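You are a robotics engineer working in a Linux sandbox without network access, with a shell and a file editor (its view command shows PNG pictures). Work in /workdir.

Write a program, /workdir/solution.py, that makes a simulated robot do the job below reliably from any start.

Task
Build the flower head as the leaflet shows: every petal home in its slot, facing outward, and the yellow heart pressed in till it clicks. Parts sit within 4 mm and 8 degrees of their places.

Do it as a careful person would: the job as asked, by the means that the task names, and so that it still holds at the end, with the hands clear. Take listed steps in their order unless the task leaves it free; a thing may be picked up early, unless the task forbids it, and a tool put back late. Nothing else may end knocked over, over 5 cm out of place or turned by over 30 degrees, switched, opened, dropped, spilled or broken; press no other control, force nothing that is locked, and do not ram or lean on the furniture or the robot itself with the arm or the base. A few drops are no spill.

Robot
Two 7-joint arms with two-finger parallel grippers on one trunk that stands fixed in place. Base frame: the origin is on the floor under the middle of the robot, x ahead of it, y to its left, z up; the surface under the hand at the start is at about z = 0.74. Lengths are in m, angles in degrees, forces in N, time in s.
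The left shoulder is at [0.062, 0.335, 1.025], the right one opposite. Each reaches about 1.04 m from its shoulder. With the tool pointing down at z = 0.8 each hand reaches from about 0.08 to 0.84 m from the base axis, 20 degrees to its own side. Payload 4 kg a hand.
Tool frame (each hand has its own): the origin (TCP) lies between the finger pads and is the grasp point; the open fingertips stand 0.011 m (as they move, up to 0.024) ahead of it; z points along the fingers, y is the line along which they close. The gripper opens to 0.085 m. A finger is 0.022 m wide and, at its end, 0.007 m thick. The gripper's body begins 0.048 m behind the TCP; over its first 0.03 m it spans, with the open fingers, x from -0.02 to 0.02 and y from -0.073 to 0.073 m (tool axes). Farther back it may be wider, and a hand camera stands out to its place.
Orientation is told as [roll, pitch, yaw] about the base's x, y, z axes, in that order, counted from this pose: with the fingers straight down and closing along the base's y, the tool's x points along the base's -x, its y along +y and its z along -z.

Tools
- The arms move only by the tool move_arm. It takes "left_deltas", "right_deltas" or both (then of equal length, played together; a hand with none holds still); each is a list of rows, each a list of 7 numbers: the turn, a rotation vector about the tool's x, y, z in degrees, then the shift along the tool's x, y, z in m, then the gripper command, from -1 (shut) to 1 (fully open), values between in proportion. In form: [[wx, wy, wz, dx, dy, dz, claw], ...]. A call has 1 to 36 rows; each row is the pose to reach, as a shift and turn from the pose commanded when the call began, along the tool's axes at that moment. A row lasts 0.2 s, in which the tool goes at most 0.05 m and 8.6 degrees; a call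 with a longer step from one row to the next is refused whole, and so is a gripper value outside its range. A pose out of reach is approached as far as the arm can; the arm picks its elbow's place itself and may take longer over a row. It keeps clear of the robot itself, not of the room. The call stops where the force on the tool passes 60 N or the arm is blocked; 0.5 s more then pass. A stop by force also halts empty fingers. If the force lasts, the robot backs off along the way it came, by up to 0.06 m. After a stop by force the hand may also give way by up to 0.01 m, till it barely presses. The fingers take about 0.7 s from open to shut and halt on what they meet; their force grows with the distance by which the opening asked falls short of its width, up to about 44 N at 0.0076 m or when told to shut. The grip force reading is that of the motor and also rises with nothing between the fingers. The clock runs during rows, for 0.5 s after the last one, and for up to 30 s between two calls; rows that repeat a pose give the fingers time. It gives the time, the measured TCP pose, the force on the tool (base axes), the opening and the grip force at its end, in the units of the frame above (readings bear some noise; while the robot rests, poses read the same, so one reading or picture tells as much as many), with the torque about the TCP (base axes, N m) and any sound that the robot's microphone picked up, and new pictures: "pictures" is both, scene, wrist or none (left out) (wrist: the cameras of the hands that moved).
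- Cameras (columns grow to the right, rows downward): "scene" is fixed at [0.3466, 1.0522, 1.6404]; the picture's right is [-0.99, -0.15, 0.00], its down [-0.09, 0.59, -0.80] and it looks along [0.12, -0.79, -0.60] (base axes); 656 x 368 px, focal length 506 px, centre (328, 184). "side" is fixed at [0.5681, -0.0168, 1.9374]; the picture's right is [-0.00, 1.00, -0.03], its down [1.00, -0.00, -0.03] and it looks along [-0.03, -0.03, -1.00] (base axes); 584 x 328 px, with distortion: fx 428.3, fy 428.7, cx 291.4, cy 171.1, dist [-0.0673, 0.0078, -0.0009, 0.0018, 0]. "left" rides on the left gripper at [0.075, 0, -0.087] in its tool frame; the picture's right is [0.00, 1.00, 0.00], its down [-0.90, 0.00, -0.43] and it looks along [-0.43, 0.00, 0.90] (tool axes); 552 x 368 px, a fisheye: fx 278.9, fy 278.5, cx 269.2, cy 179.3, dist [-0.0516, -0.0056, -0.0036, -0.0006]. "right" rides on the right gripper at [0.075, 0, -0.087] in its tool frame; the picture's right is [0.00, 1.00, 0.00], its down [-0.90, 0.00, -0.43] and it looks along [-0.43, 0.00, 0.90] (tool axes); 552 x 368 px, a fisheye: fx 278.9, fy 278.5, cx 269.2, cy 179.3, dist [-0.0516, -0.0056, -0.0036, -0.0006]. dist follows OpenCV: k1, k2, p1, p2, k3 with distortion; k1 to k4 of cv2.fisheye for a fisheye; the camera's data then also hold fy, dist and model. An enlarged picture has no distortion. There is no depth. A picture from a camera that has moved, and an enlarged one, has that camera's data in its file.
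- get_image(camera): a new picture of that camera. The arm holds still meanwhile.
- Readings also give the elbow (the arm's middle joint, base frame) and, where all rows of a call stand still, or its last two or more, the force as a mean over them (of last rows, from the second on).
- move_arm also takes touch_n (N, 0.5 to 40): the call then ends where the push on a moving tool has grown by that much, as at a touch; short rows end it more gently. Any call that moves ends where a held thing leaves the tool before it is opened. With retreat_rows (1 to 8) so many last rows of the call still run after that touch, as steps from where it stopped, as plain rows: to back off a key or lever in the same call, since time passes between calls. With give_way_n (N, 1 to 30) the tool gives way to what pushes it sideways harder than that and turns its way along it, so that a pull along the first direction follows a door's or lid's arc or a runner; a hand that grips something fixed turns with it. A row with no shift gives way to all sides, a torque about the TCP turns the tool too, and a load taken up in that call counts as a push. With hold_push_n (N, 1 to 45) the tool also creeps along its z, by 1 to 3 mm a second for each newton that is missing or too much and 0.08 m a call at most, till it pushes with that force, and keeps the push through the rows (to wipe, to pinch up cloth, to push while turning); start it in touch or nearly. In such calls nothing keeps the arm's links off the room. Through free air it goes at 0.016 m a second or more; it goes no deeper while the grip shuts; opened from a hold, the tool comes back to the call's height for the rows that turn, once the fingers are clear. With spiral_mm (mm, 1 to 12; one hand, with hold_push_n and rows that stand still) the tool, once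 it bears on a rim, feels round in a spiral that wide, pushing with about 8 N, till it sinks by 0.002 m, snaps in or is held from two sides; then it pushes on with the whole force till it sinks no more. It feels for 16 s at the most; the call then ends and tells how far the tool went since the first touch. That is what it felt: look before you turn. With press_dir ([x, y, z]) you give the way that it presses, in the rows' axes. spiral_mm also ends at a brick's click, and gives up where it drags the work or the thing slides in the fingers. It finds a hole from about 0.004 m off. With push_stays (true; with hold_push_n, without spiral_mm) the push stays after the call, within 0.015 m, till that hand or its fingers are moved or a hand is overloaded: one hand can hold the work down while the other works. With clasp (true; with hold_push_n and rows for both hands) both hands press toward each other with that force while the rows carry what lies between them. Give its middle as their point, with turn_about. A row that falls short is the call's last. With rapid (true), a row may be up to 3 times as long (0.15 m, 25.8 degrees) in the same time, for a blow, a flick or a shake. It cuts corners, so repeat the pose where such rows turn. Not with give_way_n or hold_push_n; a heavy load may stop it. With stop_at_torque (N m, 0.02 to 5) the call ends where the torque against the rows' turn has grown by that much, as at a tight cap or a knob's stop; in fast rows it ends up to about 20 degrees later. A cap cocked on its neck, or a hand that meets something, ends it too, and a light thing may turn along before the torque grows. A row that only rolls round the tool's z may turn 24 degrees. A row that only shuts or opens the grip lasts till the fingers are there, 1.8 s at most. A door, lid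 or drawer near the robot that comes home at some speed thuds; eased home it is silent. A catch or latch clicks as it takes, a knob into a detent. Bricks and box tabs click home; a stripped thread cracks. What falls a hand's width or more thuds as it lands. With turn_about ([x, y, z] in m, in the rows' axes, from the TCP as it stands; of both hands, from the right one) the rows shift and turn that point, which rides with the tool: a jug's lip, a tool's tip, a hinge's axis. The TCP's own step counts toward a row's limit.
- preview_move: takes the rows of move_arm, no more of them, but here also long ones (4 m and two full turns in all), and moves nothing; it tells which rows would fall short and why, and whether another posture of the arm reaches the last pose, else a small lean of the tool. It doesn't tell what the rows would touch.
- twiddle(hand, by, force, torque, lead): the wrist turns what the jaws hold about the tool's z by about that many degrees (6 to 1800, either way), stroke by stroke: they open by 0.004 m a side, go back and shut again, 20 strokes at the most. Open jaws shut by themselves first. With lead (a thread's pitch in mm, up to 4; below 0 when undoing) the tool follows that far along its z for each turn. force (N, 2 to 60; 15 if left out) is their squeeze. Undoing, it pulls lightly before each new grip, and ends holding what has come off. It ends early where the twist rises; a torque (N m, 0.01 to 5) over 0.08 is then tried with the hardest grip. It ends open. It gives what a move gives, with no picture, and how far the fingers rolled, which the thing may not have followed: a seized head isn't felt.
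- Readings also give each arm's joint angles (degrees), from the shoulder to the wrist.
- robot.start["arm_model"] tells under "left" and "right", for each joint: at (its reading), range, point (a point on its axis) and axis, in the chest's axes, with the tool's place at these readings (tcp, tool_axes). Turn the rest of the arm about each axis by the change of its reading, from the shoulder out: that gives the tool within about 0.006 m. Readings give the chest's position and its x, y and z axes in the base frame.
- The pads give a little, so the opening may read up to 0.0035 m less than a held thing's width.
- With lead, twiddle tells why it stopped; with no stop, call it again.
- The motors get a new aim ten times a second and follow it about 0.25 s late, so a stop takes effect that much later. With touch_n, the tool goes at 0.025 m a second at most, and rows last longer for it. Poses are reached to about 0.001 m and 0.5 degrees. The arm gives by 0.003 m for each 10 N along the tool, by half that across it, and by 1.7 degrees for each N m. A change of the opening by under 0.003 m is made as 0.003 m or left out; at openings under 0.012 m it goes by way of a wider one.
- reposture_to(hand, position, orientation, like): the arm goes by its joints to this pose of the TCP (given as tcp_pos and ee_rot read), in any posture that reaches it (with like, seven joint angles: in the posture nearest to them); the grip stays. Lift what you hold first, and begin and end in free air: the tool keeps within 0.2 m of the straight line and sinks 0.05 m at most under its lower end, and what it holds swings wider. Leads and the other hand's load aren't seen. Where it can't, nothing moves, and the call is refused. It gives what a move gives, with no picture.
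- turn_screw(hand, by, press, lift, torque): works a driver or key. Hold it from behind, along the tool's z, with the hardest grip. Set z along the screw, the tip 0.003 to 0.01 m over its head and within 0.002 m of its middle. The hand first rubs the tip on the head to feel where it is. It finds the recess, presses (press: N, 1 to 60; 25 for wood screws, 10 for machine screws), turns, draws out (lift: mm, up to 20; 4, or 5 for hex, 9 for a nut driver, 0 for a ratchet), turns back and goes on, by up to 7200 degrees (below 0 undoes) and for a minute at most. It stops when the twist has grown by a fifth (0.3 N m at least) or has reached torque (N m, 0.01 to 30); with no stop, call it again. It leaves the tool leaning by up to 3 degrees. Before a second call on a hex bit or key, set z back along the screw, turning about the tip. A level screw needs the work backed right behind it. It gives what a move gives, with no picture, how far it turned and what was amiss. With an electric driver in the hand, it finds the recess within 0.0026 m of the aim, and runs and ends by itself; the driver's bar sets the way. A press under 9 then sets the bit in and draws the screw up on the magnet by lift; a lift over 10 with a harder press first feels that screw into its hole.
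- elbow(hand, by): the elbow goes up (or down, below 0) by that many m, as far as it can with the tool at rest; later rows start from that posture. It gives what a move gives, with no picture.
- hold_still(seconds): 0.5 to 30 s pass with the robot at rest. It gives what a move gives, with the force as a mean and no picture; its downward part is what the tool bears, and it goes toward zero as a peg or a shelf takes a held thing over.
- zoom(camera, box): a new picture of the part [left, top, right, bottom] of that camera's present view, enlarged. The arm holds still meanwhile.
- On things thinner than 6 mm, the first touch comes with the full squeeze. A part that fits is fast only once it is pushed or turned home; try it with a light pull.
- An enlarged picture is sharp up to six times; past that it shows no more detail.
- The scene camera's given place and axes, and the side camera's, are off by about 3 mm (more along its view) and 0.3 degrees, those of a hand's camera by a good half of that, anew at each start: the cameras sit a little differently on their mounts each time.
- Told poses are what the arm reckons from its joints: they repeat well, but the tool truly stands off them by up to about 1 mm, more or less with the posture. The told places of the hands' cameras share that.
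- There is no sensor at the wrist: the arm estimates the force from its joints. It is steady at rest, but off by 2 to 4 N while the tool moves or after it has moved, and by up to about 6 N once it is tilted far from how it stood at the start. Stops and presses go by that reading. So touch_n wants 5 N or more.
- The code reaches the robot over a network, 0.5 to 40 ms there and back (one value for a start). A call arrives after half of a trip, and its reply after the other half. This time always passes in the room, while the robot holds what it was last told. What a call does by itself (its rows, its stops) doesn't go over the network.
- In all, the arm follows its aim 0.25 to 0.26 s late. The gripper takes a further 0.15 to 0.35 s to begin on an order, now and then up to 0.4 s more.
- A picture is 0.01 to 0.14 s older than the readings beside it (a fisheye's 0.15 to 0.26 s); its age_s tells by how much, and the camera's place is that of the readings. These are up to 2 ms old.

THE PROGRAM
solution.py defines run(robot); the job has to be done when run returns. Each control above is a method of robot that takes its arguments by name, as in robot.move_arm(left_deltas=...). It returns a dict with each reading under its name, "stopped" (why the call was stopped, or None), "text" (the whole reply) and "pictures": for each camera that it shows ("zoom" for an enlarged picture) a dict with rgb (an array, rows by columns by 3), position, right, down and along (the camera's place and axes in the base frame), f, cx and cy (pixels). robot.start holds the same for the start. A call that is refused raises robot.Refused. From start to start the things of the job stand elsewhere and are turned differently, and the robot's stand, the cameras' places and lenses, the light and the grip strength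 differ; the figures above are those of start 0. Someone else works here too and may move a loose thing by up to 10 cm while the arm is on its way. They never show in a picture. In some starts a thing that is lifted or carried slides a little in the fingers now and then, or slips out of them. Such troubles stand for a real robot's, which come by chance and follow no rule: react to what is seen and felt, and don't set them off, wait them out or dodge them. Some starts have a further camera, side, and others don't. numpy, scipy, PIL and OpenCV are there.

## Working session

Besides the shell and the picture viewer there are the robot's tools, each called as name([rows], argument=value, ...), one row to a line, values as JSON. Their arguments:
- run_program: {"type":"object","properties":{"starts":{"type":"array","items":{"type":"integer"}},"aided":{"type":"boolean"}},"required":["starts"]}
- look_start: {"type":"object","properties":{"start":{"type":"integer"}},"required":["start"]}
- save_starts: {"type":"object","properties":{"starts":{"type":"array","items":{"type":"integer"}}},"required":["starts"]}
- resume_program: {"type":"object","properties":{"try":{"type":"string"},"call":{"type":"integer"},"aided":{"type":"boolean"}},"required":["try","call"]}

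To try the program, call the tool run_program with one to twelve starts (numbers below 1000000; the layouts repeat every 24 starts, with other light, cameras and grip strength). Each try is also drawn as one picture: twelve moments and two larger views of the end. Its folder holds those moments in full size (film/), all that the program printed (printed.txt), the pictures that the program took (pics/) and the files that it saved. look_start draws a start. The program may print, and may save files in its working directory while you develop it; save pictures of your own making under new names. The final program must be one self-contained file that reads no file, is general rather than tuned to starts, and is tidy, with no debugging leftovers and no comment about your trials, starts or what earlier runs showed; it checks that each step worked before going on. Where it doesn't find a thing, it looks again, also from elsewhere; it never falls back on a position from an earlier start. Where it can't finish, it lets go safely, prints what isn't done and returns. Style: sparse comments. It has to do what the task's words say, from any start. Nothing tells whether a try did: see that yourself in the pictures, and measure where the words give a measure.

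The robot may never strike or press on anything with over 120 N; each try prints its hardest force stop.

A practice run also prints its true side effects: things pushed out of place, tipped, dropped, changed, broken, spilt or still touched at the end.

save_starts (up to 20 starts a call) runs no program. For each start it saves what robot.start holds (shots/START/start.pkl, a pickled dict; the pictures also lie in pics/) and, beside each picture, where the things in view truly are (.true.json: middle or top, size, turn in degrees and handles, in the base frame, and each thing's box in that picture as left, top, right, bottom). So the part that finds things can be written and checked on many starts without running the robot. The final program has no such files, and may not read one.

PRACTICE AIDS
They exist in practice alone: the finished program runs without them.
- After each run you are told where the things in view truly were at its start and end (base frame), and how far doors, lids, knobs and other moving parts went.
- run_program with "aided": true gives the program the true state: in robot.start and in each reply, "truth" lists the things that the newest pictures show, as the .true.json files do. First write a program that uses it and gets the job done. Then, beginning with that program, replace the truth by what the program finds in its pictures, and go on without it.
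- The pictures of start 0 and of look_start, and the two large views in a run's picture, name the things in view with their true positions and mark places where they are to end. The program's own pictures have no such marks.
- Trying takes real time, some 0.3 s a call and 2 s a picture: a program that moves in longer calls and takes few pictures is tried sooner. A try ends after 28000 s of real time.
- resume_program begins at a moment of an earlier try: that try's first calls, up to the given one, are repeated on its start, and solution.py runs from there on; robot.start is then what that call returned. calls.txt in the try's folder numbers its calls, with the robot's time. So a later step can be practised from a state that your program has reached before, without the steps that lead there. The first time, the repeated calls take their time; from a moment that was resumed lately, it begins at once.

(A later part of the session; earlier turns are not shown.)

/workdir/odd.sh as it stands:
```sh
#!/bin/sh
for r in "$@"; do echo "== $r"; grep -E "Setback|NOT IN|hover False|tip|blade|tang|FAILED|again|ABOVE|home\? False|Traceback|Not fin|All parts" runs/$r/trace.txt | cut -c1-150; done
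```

run_program(starts=[65,66,67,68,69,70,71,82,84])

```text
start 65: the program ran to its end; ended at 3004 s after 1322 calls; force stops 0; side effects: none; picture: runs/056_start65/film.png
truly, at the start (base frame, m): flower hub middle [0.565, -0.041, 0.792], turned 56.0 degrees; large flower petal middle [0.444, 0.407, 0.774], turned -90.0 degrees; large flower petal middle [0.557, 0.407, 0.774], turned -90.0 degrees; large flower petal middle [0.67, 0.407, 0.774], turned -90.0 degrees; large flower petal middle [0.445, 0.313, 0.774], turned -90.0 degrees; large flower petal middle [0.558, 0.313, 0.774], turned -90.0 degrees; large flower petal middle [0.671, 0.313, 0.774], turned -90.0 degrees; large flower petal middle [0.671, 0.219, 0.774], turned -90.0 degrees; medium flower petal middle [0.584, -0.185, 0.783], turned -90.0 degrees; medium flower petal middle [0.584, -0.274, 0.783], turned -90.0 degrees; medium flower petal middle [0.584, -0.363, 0.783], turned -90.0 degrees; medium flower petal middle [0.684, -0.184, 0.783], turned -90.0 degrees; medium flower petal middle [0.818, -0.226, 0.742], turned 11.0 degrees; medium flower petal middle [0.684, -0.362, 0.783], turned -90.0 degrees; small flower petal middle [0.497, -0.187, 0.79], turned -90.0 degrees; small flower petal middle [0.437, -0.121, 0.751], turned 43.0 degrees
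truly, at the end (base frame, m): flower hub middle [0.562, -0.041, 0.792], turned 56.0 degrees; large flower petal middle [0.597, 0.05, 0.833], turned 69.0 degrees; large flower petal middle [0.491, -0.107, 0.833], turned -137.0 degrees; large flower petal middle [0.655, -0.012, 0.833], turned 17.0 degrees; large flower petal middle [0.513, 0.043, 0.833], turned 120.0 degrees; large flower petal middle [0.466, -0.027, 0.833], turned 172.0 degrees; large flower petal middle [0.57, -0.138, 0.833], turned -85.0 degrees; large flower petal middle [0.643, -0.095, 0.833], turned -34.0 degrees; medium flower petal middle [0.594, -0.107, 0.849], turned -64.0 degrees; medium flower petal middle [0.521, -0.102, 0.849], turned -124.0 degrees; medium flower petal middle [0.489, -0.036, 0.849], turned 176.0 degrees; medium flower petal middle [0.53, 0.025, 0.849], turned 116.0 degrees; medium flower petal middle [0.603, 0.02, 0.849], turned 56.0 degrees; medium flower petal middle [0.635, -0.046, 0.849], turned -4.0 degrees; small flower petal middle [0.549, -0.085, 0.861], turned -106.0 degrees; small flower petal middle [0.516, -0.042, 0.861], turned -178.0 degrees
[1320] The flower head is built.
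cpu 401 calls 1322 refused 1

start 66: the program ran to its end; ended at 1640 s after 775 calls; force stops 0; side effects: none; picture: runs/056_start66/film.png
truly, at the start (base frame, m): flower hub middle [0.52, -0.044, 0.792], turned -89.0 degrees; large flower petal middle [0.38, 0.334, 0.774], turned -89.0 degrees; large flower petal middle [0.493, 0.336, 0.774], turned -89.0 degrees; large flower petal middle [0.606, 0.338, 0.774], turned -89.0 degrees; large flower petal middle [0.381, 0.24, 0.774], turned -89.0 degrees; large flower petal middle [0.494, 0.242, 0.774], turned -89.0 degrees; large flower petal middle [0.844, 0.282, 0.744], turned 55.0 degrees; large flower petal middle [0.609, 0.15, 0.774], turned -89.0 degrees; medium flower petal middle [0.529, -0.255, 0.783], turned -89.0 degrees; medium flower petal middle [0.53, -0.344, 0.783], turned -89.0 degrees; medium flower petal middle [0.532, -0.433, 0.783], turned -89.0 degrees; medium flower petal middle [0.782, -0.322, 0.742], turned -4.0 degrees; medium flower petal middle [0.63, -0.342, 0.783], turned -89.0 degrees; medium flower petal middle [0.632, -0.431, 0.783], turned -89.0 degrees; small flower petal middle [0.461, -0.183, 0.751], turned -6.0 degrees; small flower petal middle [0.447, -0.453, 0.751], turned -31.0 degrees
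truly, at the end (base frame, m): flower hub middle [0.517, -0.047, 0.792], turned -90.0 degrees; large flower petal middle [0.538, 0.048, 0.833], turned 77.0 degrees; large flower petal middle [0.456, -0.123, 0.833], turned -128.0 degrees; large flower petal middle [0.419, -0.047, 0.833], turned -180.0 degrees; large flower petal middle [0.604, -0.005, 0.833], turned 26.0 degrees; large flower petal middle [0.456, 0.029, 0.833], turned 129.0 degrees; large flower petal middle [0.604, -0.089, 0.833], turned -26.0 degrees; large flower petal middle [0.538, -0.142, 0.833], turned -77.0 degrees; medium flower petal middle [0.517, -0.121, 0.849], turned -90.0 degrees; medium flower petal middle [0.58, -0.084, 0.849], turned -30.0 degrees; medium flower petal middle [0.453, -0.084, 0.849], turned -150.0 degrees; medium flower petal middle [0.58, -0.01, 0.849], turned 30.0 degrees; medium flower petal middle [0.453, -0.011, 0.849], turned 150.0 degrees; medium flower petal middle [0.516, 0.026, 0.849], turned 90.0 degrees; small flower petal middle [0.554, -0.074, 0.861], turned -36.0 degrees; small flower petal middle [0.554, -0.02, 0.861], turned 36.0 degrees
[773] The flower head is built.
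cpu 127 calls 775 refused 0

start 67: the program ran to its end; ended at 1479 s after 708 calls; force stops 0; side effects: none; picture: runs/056_start67/film.png
truly, at the start (base frame, m): flower hub middle [0.53, 0.05, 0.792], turned -90.0 degrees; large flower petal middle [0.385, 0.464, 0.757], turned -88.0 degrees; large flower petal middle [0.51, 0.431, 0.774], turned -90.0 degrees; large flower petal middle [0.623, 0.431, 0.774], turned -90.0 degrees; large flower petal middle [0.347, 0.313, 0.749], turned 54.0 degrees; large flower petal middle [0.51, 0.337, 0.774], turned -90.0 degrees; large flower petal middle [0.623, 0.337, 0.774], turned -90.0 degrees; large flower petal middle [0.623, 0.243, 0.774], turned -90.0 degrees; medium flower petal middle [0.535, -0.16, 0.783], turned -90.0 degrees; medium flower petal middle [0.535, -0.249, 0.783], turned -90.0 degrees; medium flower petal middle [0.535, -0.338, 0.783], turned -90.0 degrees; medium flower petal middle [0.635, -0.16, 0.783], turned -90.0 degrees; medium flower petal middle [0.635, -0.249, 0.783], turned -90.0 degrees; medium flower petal middle [0.635, -0.338, 0.783], turned -90.0 degrees; small flower petal middle [0.343, 0.042, 0.747], turned 169.0 degrees; small flower petal middle [0.418, -0.068, 0.751], turned -28.0 degrees
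truly, at the end (base frame, m): flower hub middle [0.526, 0.049, 0.792], turned -90.0 degrees; large flower petal middle [0.614, 0.09, 0.833], turned 26.0 degrees; large flower petal middle [0.466, 0.124, 0.833], turned 128.0 degrees; large flower petal middle [0.466, -0.027, 0.833], turned -129.0 degrees; large flower petal middle [0.548, 0.143, 0.833], turned 77.0 degrees; large flower petal middle [0.548, -0.046, 0.833], turned -77.0 degrees; large flower petal middle [0.429, 0.048, 0.833], turned 180.0 degrees; large flower petal middle [0.614, 0.006, 0.833], turned -26.0 degrees; medium flower petal middle [0.526, -0.025, 0.849], turned -90.0 degrees; medium flower petal middle [0.59, 0.012, 0.849], turned -30.0 degrees; medium flower petal middle [0.463, 0.012, 0.849], turned -150.0 degrees; medium flower petal middle [0.463, 0.085, 0.849], turned 150.0 degrees; medium flower petal middle [0.526, 0.122, 0.849], turned 90.0 degrees; medium flower petal middle [0.59, 0.085, 0.849], turned 30.0 degrees; small flower petal middle [0.512, 0.004, 0.861], turned -108.0 degrees; small flower petal middle [0.512, 0.093, 0.861], turned 108.0 degrees
[706] The flower head is built.
cpu 86 calls 708 refused 0

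start 68: the program ran to its end; ended at 1388 s after 712 calls; force stops 0; side effects: none; picture: runs/056_start68/film.png
truly, at the start (base frame, m): flower hub middle [0.465, 0.061, 0.792], turned -46.0 degrees; large flower petal middle [0.497, 0.431, 0.774], turned -90.0 degrees; large flower petal middle [0.61, 0.431, 0.774], turned -90.0 degrees; large flower petal middle [0.723, 0.431, 0.774], turned -90.0 degrees; large flower petal middle [0.497, 0.337, 0.774], turned -90.0 degrees; large flower petal middle [0.61, 0.337, 0.774], turned -90.0 degrees; large flower petal middle [0.723, 0.337, 0.774], turned -90.0 degrees; large flower petal middle [0.723, 0.243, 0.774], turned -90.0 degrees; medium flower petal middle [0.635, -0.16, 0.783], turned -90.0 degrees; medium flower petal middle [0.635, -0.249, 0.783], turned -90.0 degrees; medium flower petal middle [0.635, -0.338, 0.783], turned -90.0 degrees; medium flower petal middle [0.735, -0.16, 0.783], turned -90.0 degrees; medium flower petal middle [0.735, -0.249, 0.783], turned -90.0 degrees; medium flower petal middle [0.735, -0.338, 0.783], turned -90.0 degrees; small flower petal middle [0.548, -0.162, 0.79], turned -90.0 degrees; small flower petal middle [0.434, -0.192, 0.747], turned -65.0 degrees
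truly, at the end (base frame, m): flower hub middle [0.463, 0.058, 0.792], turned -46.0 degrees; large flower petal middle [0.555, 0.089, 0.833], turned 19.0 degrees; large flower petal middle [0.367, 0.07, 0.833], turned 173.0 degrees; large flower petal middle [0.394, -0.01, 0.833], turned -136.0 degrees; large flower petal middle [0.496, 0.15, 0.833], turned 70.0 degrees; large flower petal middle [0.413, 0.141, 0.833], turned 121.0 degrees; large flower petal middle [0.473, -0.038, 0.833], turned -84.0 degrees; large flower petal middle [0.545, 0.006, 0.833], turned -33.0 degrees; medium flower petal middle [0.515, 0.006, 0.849], turned -46.0 degrees; medium flower petal middle [0.484, 0.129, 0.849], turned 74.0 degrees; medium flower petal middle [0.444, -0.013, 0.849], turned -106.0 degrees; medium flower petal middle [0.392, 0.04, 0.849], turned -166.0 degrees; medium flower petal middle [0.535, 0.077, 0.849], turned 14.0 degrees; medium flower petal middle [0.412, 0.111, 0.849], turned 134.0 degrees; small flower petal middle [0.471, 0.104, 0.861], turned 80.0 degrees; small flower petal middle [0.509, 0.065, 0.861], turned 8.0 degrees
[440] Setback: no medium petal to take.
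[708] The flower head is built.
cpu 111 calls 712 refused 0

start 69: the program ran to its end; ended at 1515 s after 734 calls; force stops 0; side effects: none; picture: runs/056_start69/film.png
truly, at the start (base frame, m): flower hub middle [0.474, 0.142, 0.792], turned 148.0 degrees; large flower petal middle [0.415, 0.498, 0.75], turned -90.0 degrees; large flower petal middle [0.554, 0.459, 0.774], turned -90.0 degrees; large flower petal middle [0.667, 0.459, 0.774], turned -90.0 degrees; large flower petal middle [0.441, 0.366, 0.774], turned -90.0 degrees; large flower petal middle [0.554, 0.365, 0.774], turned -90.0 degrees; large flower petal middle [0.667, 0.365, 0.774], turned -90.0 degrees; large flower petal middle [0.666, 0.271, 0.774], turned -90.0 degrees; medium flower petal middle [0.577, -0.132, 0.783], turned -90.0 degrees; medium flower petal middle [0.576, -0.221, 0.783], turned -90.0 degrees; medium flower petal middle [0.576, -0.31, 0.783], turned -90.0 degrees; medium flower petal middle [0.831, -0.208, 0.742], turned -22.0 degrees; medium flower petal middle [0.676, -0.222, 0.783], turned -90.0 degrees; medium flower petal middle [0.676, -0.311, 0.783], turned -90.0 degrees; small flower petal middle [0.456, -0.194, 0.759], turned -2.0 degrees; small flower petal middle [0.573, -0.04, 0.751], turned 2.0 degrees
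truly, at the end (base frame, m): flower hub middle [0.471, 0.139, 0.792], turned 148.0 degrees; large flower petal middle [0.389, 0.087, 0.833], turned -148.0 degrees; large flower petal middle [0.568, 0.15, 0.833], turned 7.0 degrees; large flower petal middle [0.54, 0.07, 0.833], turned -45.0 degrees; large flower petal middle [0.523, 0.221, 0.833], turned 58.0 degrees; large flower petal middle [0.461, 0.042, 0.833], turned -96.0 degrees; large flower petal middle [0.439, 0.23, 0.833], turned 110.0 degrees; large flower petal middle [0.38, 0.17, 0.833], turned 161.0 degrees; medium flower petal middle [0.469, 0.065, 0.849], turned -92.0 degrees; medium flower petal middle [0.534, 0.1, 0.849], turned -32.0 degrees; medium flower petal middle [0.407, 0.104, 0.849], turned -152.0 degrees; medium flower petal middle [0.474, 0.212, 0.849], turned 88.0 degrees; medium flower petal middle [0.409, 0.177, 0.849], turned 148.0 degrees; medium flower petal middle [0.536, 0.173, 0.849], turned 28.0 degrees; small flower petal middle [0.474, 0.093, 0.861], turned -86.0 degrees; small flower petal middle [0.496, 0.178, 0.861], turned 58.0 degrees
[730] The flower head is built.
cpu 135 calls 734 refused 2

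start 70: the program ran to its end; ended at 1324 s after 665 calls; force stops 0; side effects: none; picture: runs/056_start70/film.png
truly, at the start (base frame, m): flower hub middle [0.43, -0.152, 0.792], turned -21.0 degrees; large flower petal middle [0.44, 0.26, 0.774], turned -90.0 degrees; large flower petal middle [0.553, 0.26, 0.774], turned -90.0 degrees; large flower petal middle [0.666, 0.26, 0.774], turned -90.0 degrees; large flower petal middle [0.44, 0.166, 0.774], turned -90.0 degrees; large flower petal middle [0.553, 0.166, 0.774], turned -90.0 degrees; large flower petal middle [0.666, 0.166, 0.774], turned -90.0 degrees; large flower petal middle [0.666, 0.072, 0.774], turned -90.0 degrees; medium flower petal middle [0.578, -0.331, 0.783], turned -90.0 degrees; medium flower petal middle [0.578, -0.42, 0.783], turned -90.0 degrees; medium flower petal middle [0.578, -0.509, 0.783], turned -90.0 degrees; medium flower petal middle [0.678, -0.331, 0.783], turned -90.0 degrees; medium flower petal middle [0.678, -0.42, 0.783], turned -90.0 degrees; medium flower petal middle [0.678, -0.509, 0.783], turned -90.0 degrees; small flower petal middle [0.371, -0.32, 0.747], turned -124.0 degrees; small flower petal middle [0.483, -0.303, 0.759], turned 178.0 degrees
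truly, at the end (base frame, m): flower hub middle [0.428, -0.155, 0.792], turned -20.0 degrees; large flower petal middle [0.419, -0.058, 0.833], turned 95.0 degrees; large flower petal middle [0.524, -0.168, 0.833], turned -8.0 degrees; large flower petal middle [0.394, -0.246, 0.833], turned -110.0 degrees; large flower petal middle [0.498, -0.088, 0.833], turned 44.0 degrees; large flower petal middle [0.347, -0.102, 0.833], turned 147.0 degrees; large flower petal middle [0.336, -0.185, 0.833], turned -162.0 degrees; large flower petal middle [0.478, -0.238, 0.833], turned -59.0 degrees; medium flower petal middle [0.497, -0.181, 0.849], turned -20.0 degrees; medium flower petal middle [0.44, -0.228, 0.849], turned -80.0 degrees; medium flower petal middle [0.415, -0.083, 0.849], turned 100.0 degrees; medium flower petal middle [0.484, -0.108, 0.849], turned 40.0 degrees; medium flower petal middle [0.359, -0.13, 0.849], turned 160.0 degrees; medium flower petal middle [0.371, -0.202, 0.849], turned -140.0 degrees; small flower petal middle [0.381, -0.153, 0.861], turned 177.0 degrees; small flower petal middle [0.411, -0.198, 0.861], turned -110.0 degrees
[661] The flower head is built.
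cpu 71 calls 665 refused 0

start 71: the program ran to its end; ended at 1523 s after 731 calls; force stops 0; side effects: none; picture: runs/056_start71/film.png
truly, at the start (base frame, m): flower hub middle [0.571, 0.072, 0.792], turned -90.0 degrees; large flower petal middle [0.413, 0.564, 0.744], turned 34.0 degrees; large flower petal middle [0.552, 0.453, 0.774], turned -90.0 degrees; large flower petal middle [0.665, 0.453, 0.774], turned -90.0 degrees; large flower petal middle [0.438, 0.359, 0.774], turned -90.0 degrees; large flower petal middle [0.551, 0.359, 0.774], turned -90.0 degrees; large flower petal middle [0.664, 0.359, 0.774], turned -90.0 degrees; large flower petal middle [0.791, 0.393, 0.744], turned 118.0 degrees; medium flower petal middle [0.576, -0.139, 0.783], turned -90.0 degrees; medium flower petal middle [0.576, -0.228, 0.783], turned -90.0 degrees; medium flower petal middle [0.576, -0.317, 0.783], turned -90.0 degrees; medium flower petal middle [0.676, -0.139, 0.783], turned -90.0 degrees; medium flower petal middle [0.676, -0.228, 0.783], turned -90.0 degrees; medium flower petal middle [0.676, -0.317, 0.783], turned -90.0 degrees; small flower petal middle [0.419, -0.177, 0.757], turned -88.0 degrees; small flower petal middle [0.427, 0.098, 0.751], turned 54.0 degrees
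truly, at the end (base frame, m): flower hub middle [0.568, 0.07, 0.792], turned -89.0 degrees; large flower petal middle [0.508, -0.006, 0.833], turned -128.0 degrees; large flower petal middle [0.59, -0.024, 0.833], turned -77.0 degrees; large flower petal middle [0.656, 0.029, 0.833], turned -25.0 degrees; large flower petal middle [0.589, 0.165, 0.833], turned 78.0 degrees; large flower petal middle [0.655, 0.113, 0.833], turned 26.0 degrees; large flower petal middle [0.471, 0.069, 0.833], turned -179.0 degrees; large flower petal middle [0.507, 0.146, 0.833], turned 129.0 degrees; medium flower petal middle [0.569, -0.003, 0.849], turned -89.0 degrees; medium flower petal middle [0.505, 0.033, 0.849], turned -150.0 degrees; medium flower petal middle [0.504, 0.106, 0.849], turned 151.0 degrees; medium flower petal middle [0.632, 0.034, 0.849], turned -29.0 degrees; medium flower petal middle [0.567, 0.144, 0.849], turned 91.0 degrees; medium flower petal middle [0.631, 0.108, 0.849], turned 30.0 degrees; small flower petal middle [0.606, 0.044, 0.861], turned -35.0 degrees; small flower petal middle [0.553, 0.114, 0.861], turned 108.0 degrees
[729] The flower head is built.
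cpu 102 calls 731 refused 0

start 82: the program ran to its end; ended at 1592 s after 756 calls; force stops 0; side effects: none; picture: runs/056_start82/film.png
truly, at the start (base frame, m): flower hub middle [0.63, 0.05, 0.792], turned -90.0 degrees; large flower petal middle [0.497, 0.431, 0.774], turned -90.0 degrees; large flower petal middle [0.61, 0.431, 0.774], turned -90.0 degrees; large flower petal middle [0.723, 0.431, 0.774], turned -90.0 degrees; large flower petal middle [0.497, 0.337, 0.774], turned -90.0 degrees; large flower petal middle [0.61, 0.337, 0.774], turned -90.0 degrees; large flower petal middle [0.723, 0.337, 0.774], turned -90.0 degrees; large flower petal middle [0.723, 0.243, 0.774], turned -90.0 degrees; medium flower petal middle [0.635, -0.16, 0.783], turned -90.0 degrees; medium flower petal middle [0.635, -0.249, 0.783], turned -90.0 degrees; medium flower petal middle [0.635, -0.338, 0.783], turned -90.0 degrees; medium flower petal middle [0.735, -0.16, 0.783], turned -90.0 degrees; medium flower petal middle [0.735, -0.249, 0.783], turned -90.0 degrees; medium flower petal middle [0.735, -0.338, 0.783], turned -90.0 degrees; small flower petal middle [0.631, 0.206, 0.751], turned 45.0 degrees; small flower petal middle [0.409, -0.248, 0.764], turned -99.0 degrees
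truly, at the end (base frame, m): flower hub middle [0.627, 0.047, 0.792], turned -90.0 degrees; large flower petal middle [0.566, 0.122, 0.833], turned 129.0 degrees; large flower petal middle [0.567, -0.03, 0.833], turned -128.0 degrees; large flower petal middle [0.649, -0.048, 0.833], turned -77.0 degrees; large flower petal middle [0.648, 0.141, 0.833], turned 78.0 degrees; large flower petal middle [0.53, 0.046, 0.833], turned -180.0 degrees; large flower petal middle [0.714, 0.089, 0.833], turned 26.0 degrees; large flower petal middle [0.715, 0.005, 0.833], turned -25.0 degrees; medium flower petal middle [0.628, -0.027, 0.849], turned -90.0 degrees; medium flower petal middle [0.564, 0.009, 0.849], turned -150.0 degrees; medium flower petal middle [0.563, 0.083, 0.849], turned 150.0 degrees; medium flower petal middle [0.626, 0.12, 0.849], turned 90.0 degrees; medium flower petal middle [0.691, 0.01, 0.849], turned -30.0 degrees; medium flower petal middle [0.69, 0.084, 0.849], turned 30.0 degrees; small flower petal middle [0.664, 0.074, 0.861], turned 36.0 degrees; small flower petal middle [0.613, 0.09, 0.861], turned 107.0 degrees
[754] The flower head is built.
cpu 113 calls 756 refused 1

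start 84: the program ran to its end; ended at 1486 s after 731 calls; force stops 0; side effects: none; picture: runs/056_start84/film.png
truly, at the start (base frame, m): flower hub middle [0.477, 0.045, 0.792], turned -90.0 degrees; large flower petal middle [0.345, 0.427, 0.774], turned -90.0 degrees; large flower petal middle [0.458, 0.426, 0.774], turned -90.0 degrees; large flower petal middle [0.571, 0.426, 0.774], turned -90.0 degrees; large flower petal middle [0.345, 0.333, 0.774], turned -90.0 degrees; large flower petal middle [0.458, 0.332, 0.774], turned -90.0 degrees; large flower petal middle [0.571, 0.332, 0.774], turned -90.0 degrees; large flower petal middle [0.57, 0.238, 0.774], turned -90.0 degrees; medium flower petal middle [0.481, -0.166, 0.783], turned -90.0 degrees; medium flower petal middle [0.48, -0.255, 0.783], turned -90.0 degrees; medium flower petal middle [0.48, -0.344, 0.783], turned -90.0 degrees; medium flower petal middle [0.818, -0.207, 0.742], turned -2.0 degrees; medium flower petal middle [0.58, -0.255, 0.783], turned -90.0 degrees; medium flower petal middle [0.58, -0.344, 0.783], turned -90.0 degrees; small flower petal middle [0.312, -0.227, 0.758], turned -55.0 degrees; small flower petal middle [0.288, -0.388, 0.747], turned -118.0 degrees
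truly, at the end (base frame, m): flower hub middle [0.479, 0.046, 0.792], turned -90.0 degrees; large flower petal middle [0.501, 0.14, 0.833], turned 77.0 degrees; large flower petal middle [0.382, 0.046, 0.833], turned 180.0 degrees; large flower petal middle [0.418, -0.03, 0.833], turned -129.0 degrees; large flower petal middle [0.567, 0.088, 0.833], turned 26.0 degrees; large flower petal middle [0.419, 0.122, 0.833], turned 128.0 degrees; large flower petal middle [0.5, -0.049, 0.833], turned -77.0 degrees; large flower petal middle [0.566, 0.003, 0.833], turned -26.0 degrees; medium flower petal middle [0.543, 0.009, 0.849], turned -30.0 degrees; medium flower petal middle [0.479, -0.028, 0.849], turned -90.0 degrees; medium flower petal middle [0.415, 0.009, 0.849], turned -150.0 degrees; medium flower petal middle [0.543, 0.082, 0.849], turned 30.0 degrees; medium flower petal middle [0.479, 0.119, 0.849], turned 90.0 degrees; medium flower petal middle [0.415, 0.083, 0.849], turned 150.0 degrees; small flower petal middle [0.433, 0.046, 0.861], turned 180.0 degrees; small flower petal middle [0.465, 0.09, 0.861], turned 108.0 degrees
[727] The flower head is built.
cpu 107 calls 731 refused 0
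```

```bash
cd /workdir; ./odd.sh 056_start65 056_start66 056_start67 056_start68 056_start69 056_start70 056_start71 056_start82 056_start84 | cut -c1-220; cat ends.py; python3 ends.py 056_start65 056_start66 056_start67 056_start68 056_start69 056_start70 056_start71 056_start82 056_start84
```

```text
== 056_start65
[148] PICK right small petal False tip 0 0 0 [0. 0. 0.] 52.9 True
[199] PICK left small petal False tip 0 0 0 [0. 0. 0.] 52.9 True
[252] PICK right small petal False tip 0 0 0 [0. 0. 0.] 47.0 True
[303] PICK left small petal False tip 0 0 0 [0. 0. 0.] 47.3 True
[355] PICK right small petal False tip 0 0 0 [0. 0. 0.] 49.5 True
[406] PICK left small petal False tip 0 0 0 [0. 0. 0.] 49.5 True
[458] PICK right small petal False tip 0 0 0 [0. 0. 0.] 46.7 True
[1018] PICK right small petal False blade 15 0 50 [0. 0. 3.] 15.6 False
[1080] PICK right small petal False tip 0 0 0 [0. 0. 0.] 24.0 True
[1132] PICK right small petal False tip 0 0 0 [0. 0. 0.] 26.6 True
== 056_start66
== 056_start67
[613] hover False 0.04 71.0 [0. 0. 0. 0. 0. 0.]
== 056_start68
[440] Setback: no medium petal to take.
== 056_start69
== 056_start70
[282]    home? False (0, 2) 3 0.86 [ 2.2 -0.7 -2.1  0.3  0.6  0.2]
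[503] hover False 0.13 69.0 [0. 0. 0. 0. 0. 0.]
== 056_start71
== 056_start82
[620] PICK right small petal False blade 0 0 49 [0. 0. 3.] 14.9 False
== 056_start84
"""ends.py run... : the last two close-ups of each try"""
from dev import *
ims=[]
for run in sys.argv[1:]:
    P=sorted(glob.glob(f'runs/{run}/pics/*zoom*.png'),key=lambda p:int(''.join(c for c in os.path.basename(p).split('_')[0] if c.isdigit())))
    for p in P[-3::2]:
        im=cv2.resize(cv2.imread(p),(480,480),interpolation=cv2.INTER_AREA);cv2.putText(im,run,(4,20),0,.7,(255,255,255),2);ims.append(im)
mont(ims,4,'v/a.png',1)
```

View /workdir/v/a.png

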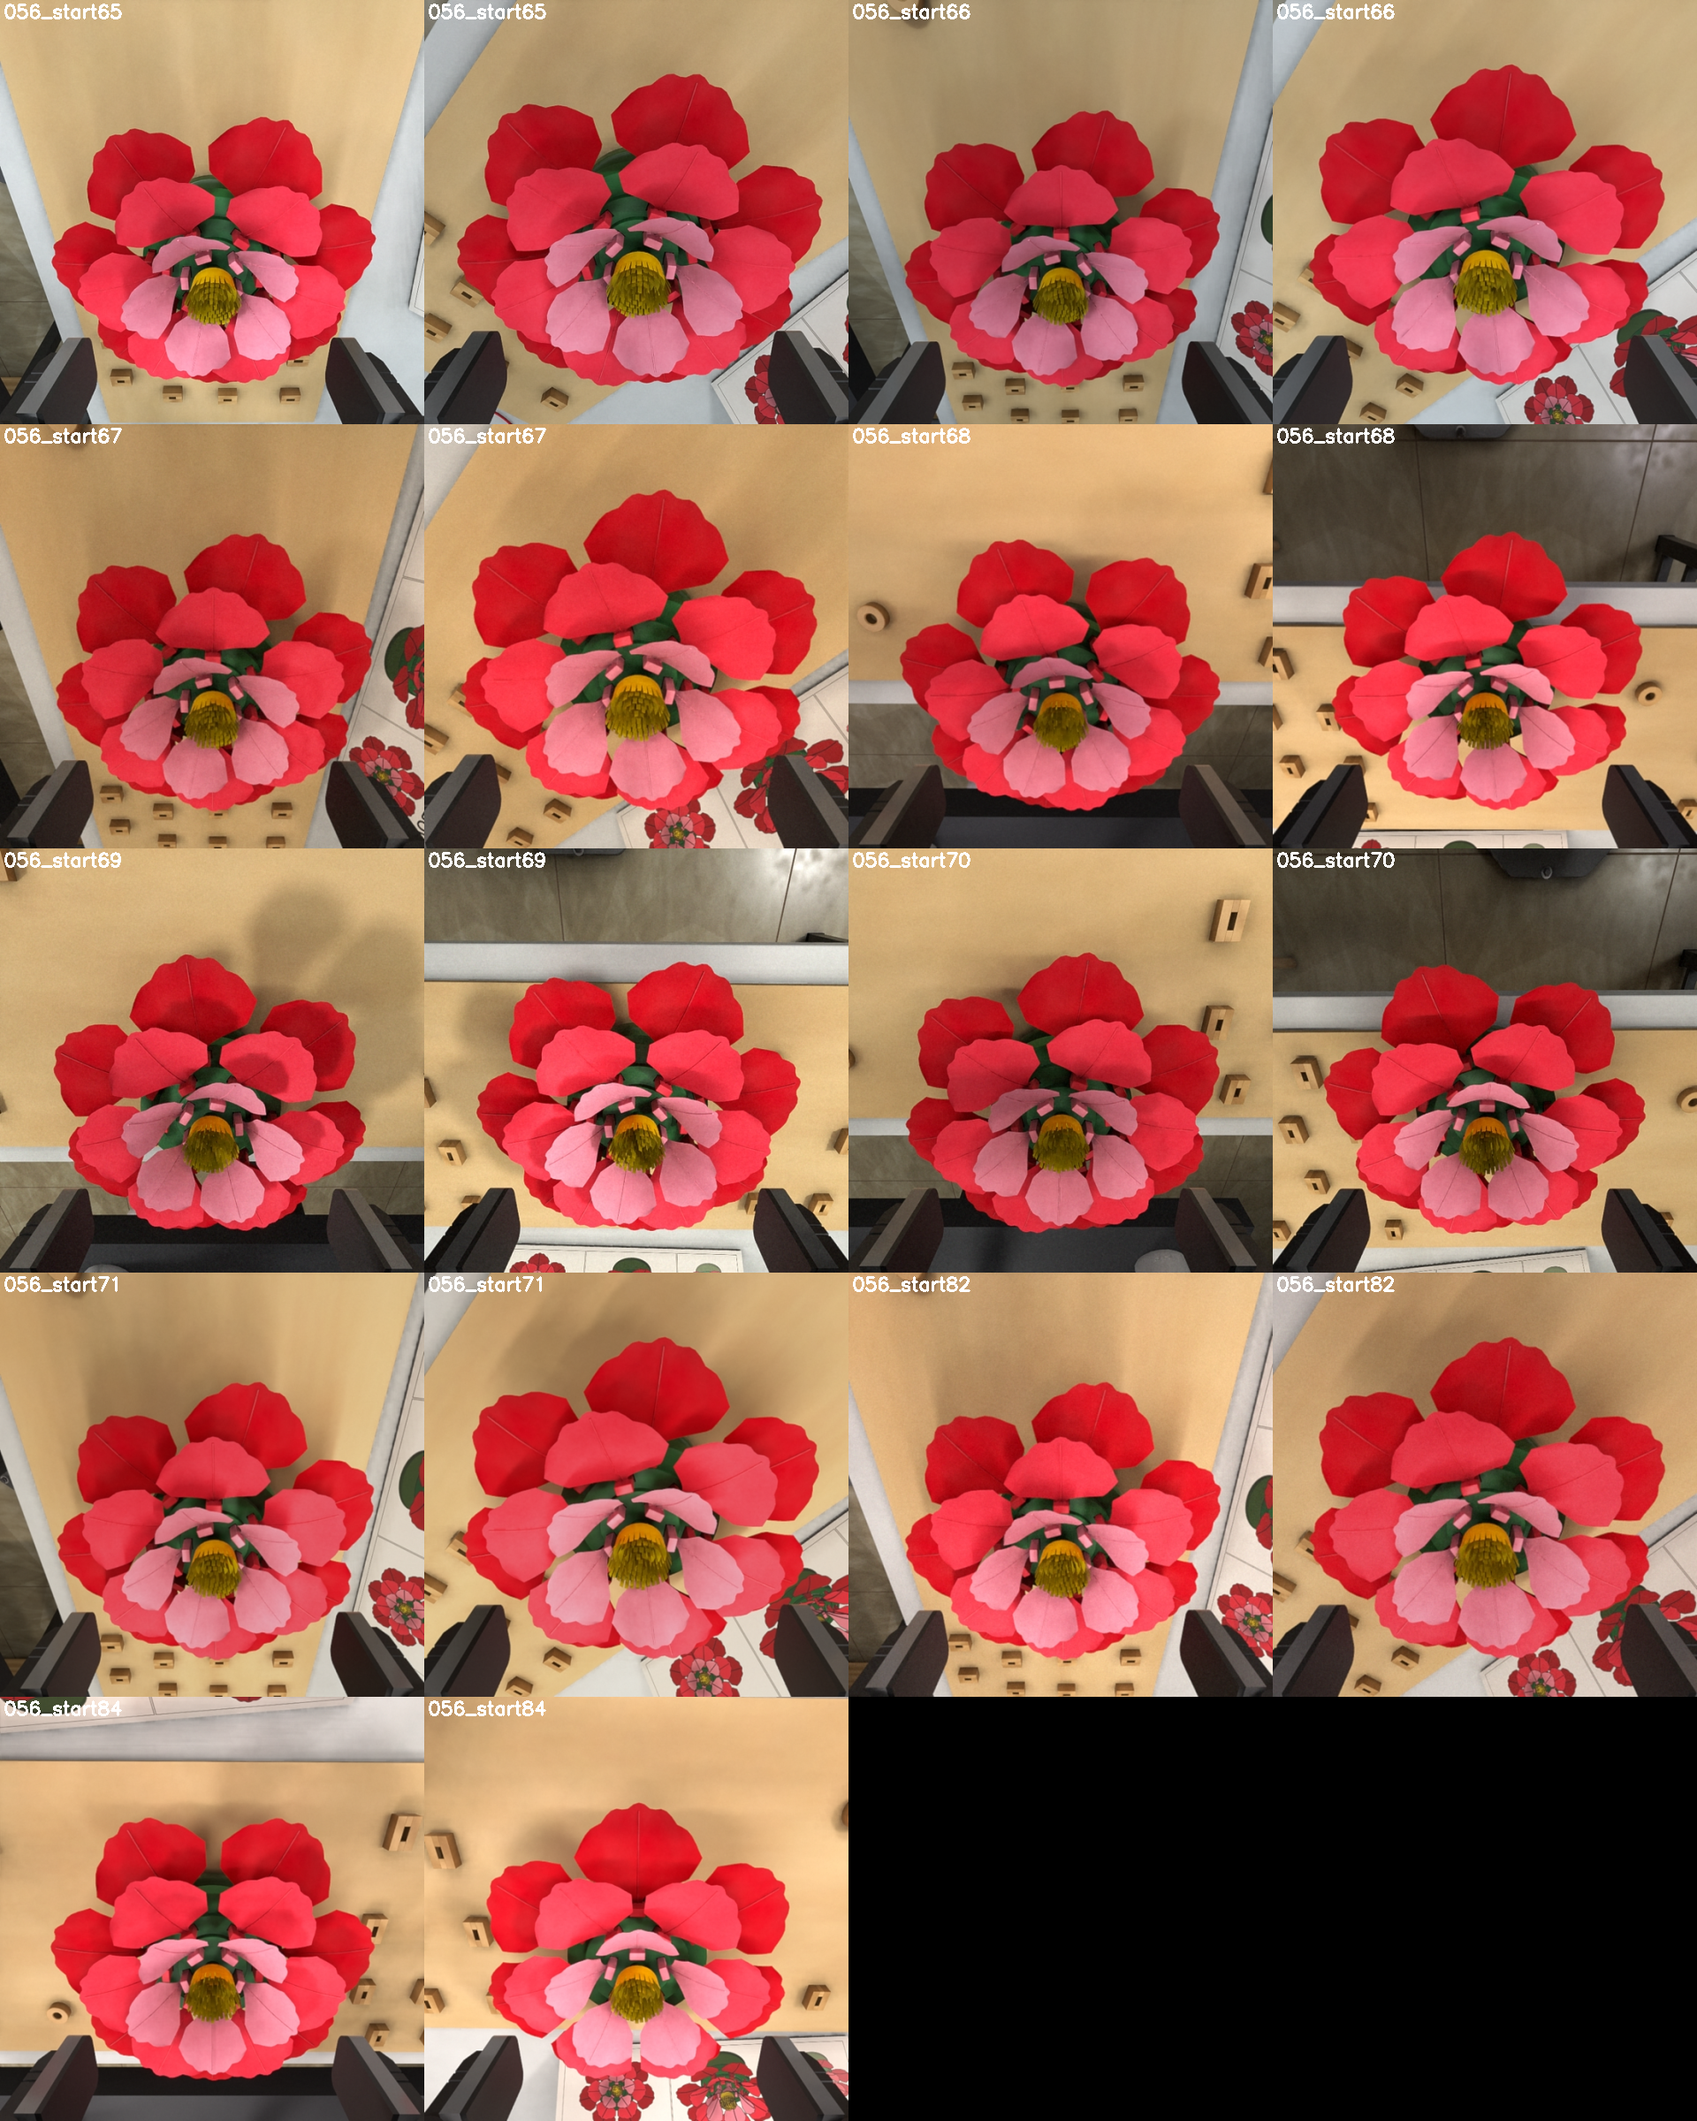

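```bash
cd /workdir; grep -E "found|tip|blade|laid|False$" runs/056_start65/trace.txt | cut -c1-420; echo; grep -B3 -A6 "Setback" runs/056_start68/trace.txt | cut -c1-400; grep -E "found|unexpl" runs/056_start68/trace.txt | cut -c1-400
```

```text
[61] found {0: 7, 1: 6, 2: 5, 3: 1} [(3, [508.0, 250.0, 762.0], [-88.0, 0.0, 79.0]), (1, [784.0, -232.0, 751.0], [10.0, 1.0, 48.0]), (2, [446.0, -388.0, 757.0], [-179.0, 1.0, 65.0]), (2, [413.0, -143.0, 757.0], [43.0, 1.0, 62.0]), (2, [368.0, -66.0, 750.0], [-12.0, -1.0, -107.0]), (2, [409.0, -261.0, 757.0], [-138.0, -0.0, 68.0])]
[61] PICK right medium petal True block 0 0 2 [-7.5  0.   3. ] 7.2 False
[92] laid
[92] PICK right small petal True block 15 0 12 [7.5 0.  3. ] 7.2 False
[120] laid
[120] PICK right small petal False block 60 0 2 [-9.   0.   7.5] 4.8 False
[148] laid
[148] PICK right small petal False tip 0 0 0 [0. 0. 0.] 52.9 True
[199] found {0: 7, 1: 6, 3: 1, 2: 5} [(3, [508.0, 250.0, 761.0], [-88.0, 0.0, 79.0]), (1, [520.0, 157.0, 760.0], [-180.0, 0.0, 47.0]), (1, [784.0, -232.0, 752.0], [10.0, 1.0, 48.0]), (2, [706.0, 102.0, 757.0], [151.0, -1.0, 62.0]), (2, [378.0, -70.0, 752.0], [-2.0, -1.0, -116.0]), (2, [618.0, 173.0, 757.0], [180.0, -0.0, 62.0]), (2, [446.0, -388.0, 757.0], [-179.0, -0.0, 64.0]), (2, [409.0, -262.0, 758.0], [-138.0, -
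[199] PICK left small petal False tip 0 0 0 [0. 0. 0.] 52.9 True
[252] found {0: 7, 1: 6, 3: 1, 2: 5} [(3, [508.0, 250.0, 762.0], [-88.0, 0.0, 79.0]), (1, [520.0, 156.0, 760.0], [-180.0, 0.0, 47.0]), (1, [784.0, -232.0, 751.0], [10.0, 0.0, 48.0]), (2, [618.0, 172.0, 757.0], [180.0, -0.0, 62.0]), (2, [705.0, 101.0, 757.0], [151.0, -1.0, 62.0]), (2, [446.0, -388.0, 758.0], [-179.0, 1.0, 65.0]), (2, [372.0, -68.0, 751.0], [55.0, 0.0, -110.0]), (2, [409.0, -261.0, 758.0], [-138.0, 0.0
[252] PICK right small petal False tip 0 0 0 [0. 0. 0.] 47.0 True
[303] found {0: 7, 1: 6, 3: 1, 2: 5} [(3, [508.0, 249.0, 762.0], [-88.0, 0.0, 79.0]), (1, [520.0, 157.0, 760.0], [-180.0, -0.0, 47.0]), (2, [372.0, -65.0, 750.0], [68.0, 0.0, -109.0]), (1, [784.0, -232.0, 751.0], [10.0, 0.0, 48.0]), (2, [706.0, 101.0, 757.0], [151.0, -1.0, 62.0]), (2, [618.0, 172.0, 757.0], [180.0, 0.0, 62.0]), (2, [446.0, -388.0, 757.0], [-179.0, 1.0, 65.0]), (2, [409.0, -262.0, 757.0], [-138.0, -0.
[303] PICK left small petal False tip 0 0 0 [0. 0. 0.] 47.3 True
[355] found {0: 7, 1: 6, 3: 1, 2: 5} [(3, [508.0, 250.0, 762.0], [-89.0, 0.0, 79.0]), (1, [520.0, 157.0, 760.0], [-180.0, -0.0, 47.0]), (2, [372.0, -65.0, 749.0], [68.0, 0.0, -109.0]), (1, [784.0, -232.0, 751.0], [10.0, 0.0, 48.0]), (2, [706.0, 102.0, 757.0], [151.0, 0.0, 62.0]), (2, [446.0, -388.0, 756.0], [-179.0, 1.0, 65.0]), (2, [618.0, 173.0, 757.0], [180.0, 0.0, 62.0]), (2, [409.0, -262.0, 756.0], [-138.0, -1.0
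[355] PICK right small petal False tip 0 0 0 [0. 0. 0.] 49.5 True
[406] found {0: 7, 1: 6, 3: 1, 2: 5} [(3, [508.0, 250.0, 762.0], [-88.0, 0.0, 80.0]), (1, [520.0, 157.0, 760.0], [-179.0, 0.0, 47.0]), (1, [784.0, -232.0, 751.0], [10.0, 0.0, 48.0]), (2, [705.0, 102.0, 757.0], [151.0, -1.0, 62.0]), (2, [372.0, -66.0, 751.0], [67.0, 0.0, -110.0]), (2, [618.0, 173.0, 757.0], [180.0, -0.0, 62.0]), (2, [446.0, -388.0, 757.0], [-179.0, 1.0, 65.0]), (2, [409.0, -262.0, 757.0], [-138.0, -0.
[406] PICK left small petal False tip 0 0 0 [0. 0. 0.] 49.5 True
[458] found {0: 7, 1: 6, 3: 1, 2: 5} [(3, [508.0, 250.0, 762.0], [-89.0, 0.0, 79.0]), (1, [519.0, 157.0, 760.0], [-179.0, 1.0, 47.0]), (1, [784.0, -232.0, 751.0], [10.0, 1.0, 48.0]), (2, [705.0, 102.0, 757.0], [151.0, -1.0, 62.0]), (2, [618.0, 173.0, 757.0], [180.0, 0.0, 62.0]), (2, [446.0, -387.0, 757.0], [-179.0, 0.0, 64.0]), (2, [371.0, -65.0, 750.0], [71.0, 1.0, -106.0]), (2, [409.0, -261.0, 758.0], [-138.0, -0.0
[458] PICK right small petal False tip 0 0 0 [0. 0. 0.] 46.7 True
[509] found {0: 7, 1: 6, 3: 1, 2: 5} [(3, [508.0, 250.0, 762.0], [-88.0, -0.0, 80.0]), (1, [520.0, 157.0, 760.0], [-180.0, 0.0, 47.0]), (1, [784.0, -232.0, 751.0], [11.0, 0.0, 48.0]), (2, [705.0, 102.0, 757.0], [151.0, -2.0, 62.0]), (2, [618.0, 173.0, 757.0], [180.0, -0.0, 62.0]), (2, [446.0, -388.0, 758.0], [-179.0, 0.0, 65.0]), (2, [409.0, -262.0, 757.0], [-138.0, -1.0, 68.0]), (2, [372.0, -98.0, 744.0], [84.0, 0.0
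[830] PICK right medium petal False block 60 0 12 [-7.5  0.   7.5] 4.4 False
[860] laid
[958] PICK right small petal False block 60 0 5 [9.  0.  7.5] 4.3 False
[988] laid
[1018] PICK right small petal False blade 15 0 50 [0. 0. 3.] 15.6 False
[1051] laid
[1080] PICK right small petal False tip 0 0 0 [0. 0. 0.] 24.0 True
[1132] found {3: 1, 2: 1} [(3, [510.0, 250.0, 762.0], [-86.0, 0.0, 79.0]), (2, [410.0, -253.0, 757.0], [-148.0, -1.0, 67.0])]
[1132] PICK right small petal False tip 0 0 0 [0. 0. 0.] 26.6 True
[1183] found {3: 1, 2: 1} [(3, [511.0, 250.0, 762.0], [-86.0, 0.0, 80.0]), (2, [409.0, -250.0, 756.0], [-158.0, 1.0, 69.0])]
[1183] PICK right small petal False block 75 0 6 [3.  0.  1.5] 6.5 False
[1211] laid
[1254] PICK left heart False head 75 0 5 [0.  0.  4.5] 1.8 False
[1282] laid
[1304] press 17 False

[409] PICK right medium petal True block -10 0 12 [7.5 0.  1.5] 2.2 True
[431] hover True 0.94 116.0 [-0.5 -0.1  0.1 -0.8  0.6 -0. ]
[436] in [ 0.3  1.1 -0.3]
[440] Setback: no medium petal to take.
[483] unexplained [] missing []
[483] found {1: 1, 2: 5, 3: 1} [(3, [620.0, -74.0, 762.0], [-149.0, 0.0, 78.0]), (2, [465.0, -387.0, 756.0], [-122.0, 0.0, 68.0]), (2, [421.0, -161.0, 750.0], [-69.0, 2.0, 56.0]), (2, [552.0, -339.0, 756.0], [-89.0, -0.0, 67.0]), (2, [497.0, -361.0, 757.0], [120.0, -0.0, 61.0])]
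[483] PICK right medium petal True block -10 0 12 [7.5 0.  1.5] 2.2 True
[500] hover True 0.84 115.0 [-1.1 -0.1  0.9  0.7  0.8  0.2]
[505] in [ 0.4 -0.1 -0.3]
[520] PICK right small petal False block 10 0 58 [6.  0.  1.5] 2.7 True
[62] unexplained [array([ 890., -490.,  785.])] missing []
[62] found {0: 7, 1: 6, 2: 5, 3: 1} [(3, [610.0, -14.0, 762.0], [94.0, 0.0, 77.0]), (2, [532.0, -98.0, 757.0], [100.0, -0.0, 62.0]), (2, [421.0, -162.0, 749.0], [-69.0, 2.0, 55.0]), (2, [465.0, -388.0, 756.0], [-122.0, 1.0, 68.0]), (2, [552.0, -339.0, 757.0], [-89.0, 0.0, 67.0])]
[483] unexplained [] missing []
[483] found {1: 1, 2: 5, 3: 1} [(3, [620.0, -74.0, 762.0], [-149.0, 0.0, 78.0]), (2, [465.0, -387.0, 756.0], [-122.0, 0.0, 68.0]), (2, [421.0, -161.0, 750.0], [-69.0, 2.0, 56.0]), (2, [552.0, -339.0, 756.0], [-89.0, -0.0, 67.0]), (2, [497.0, -361.0, 757.0], [120.0, -0.0, 61.0])]
```

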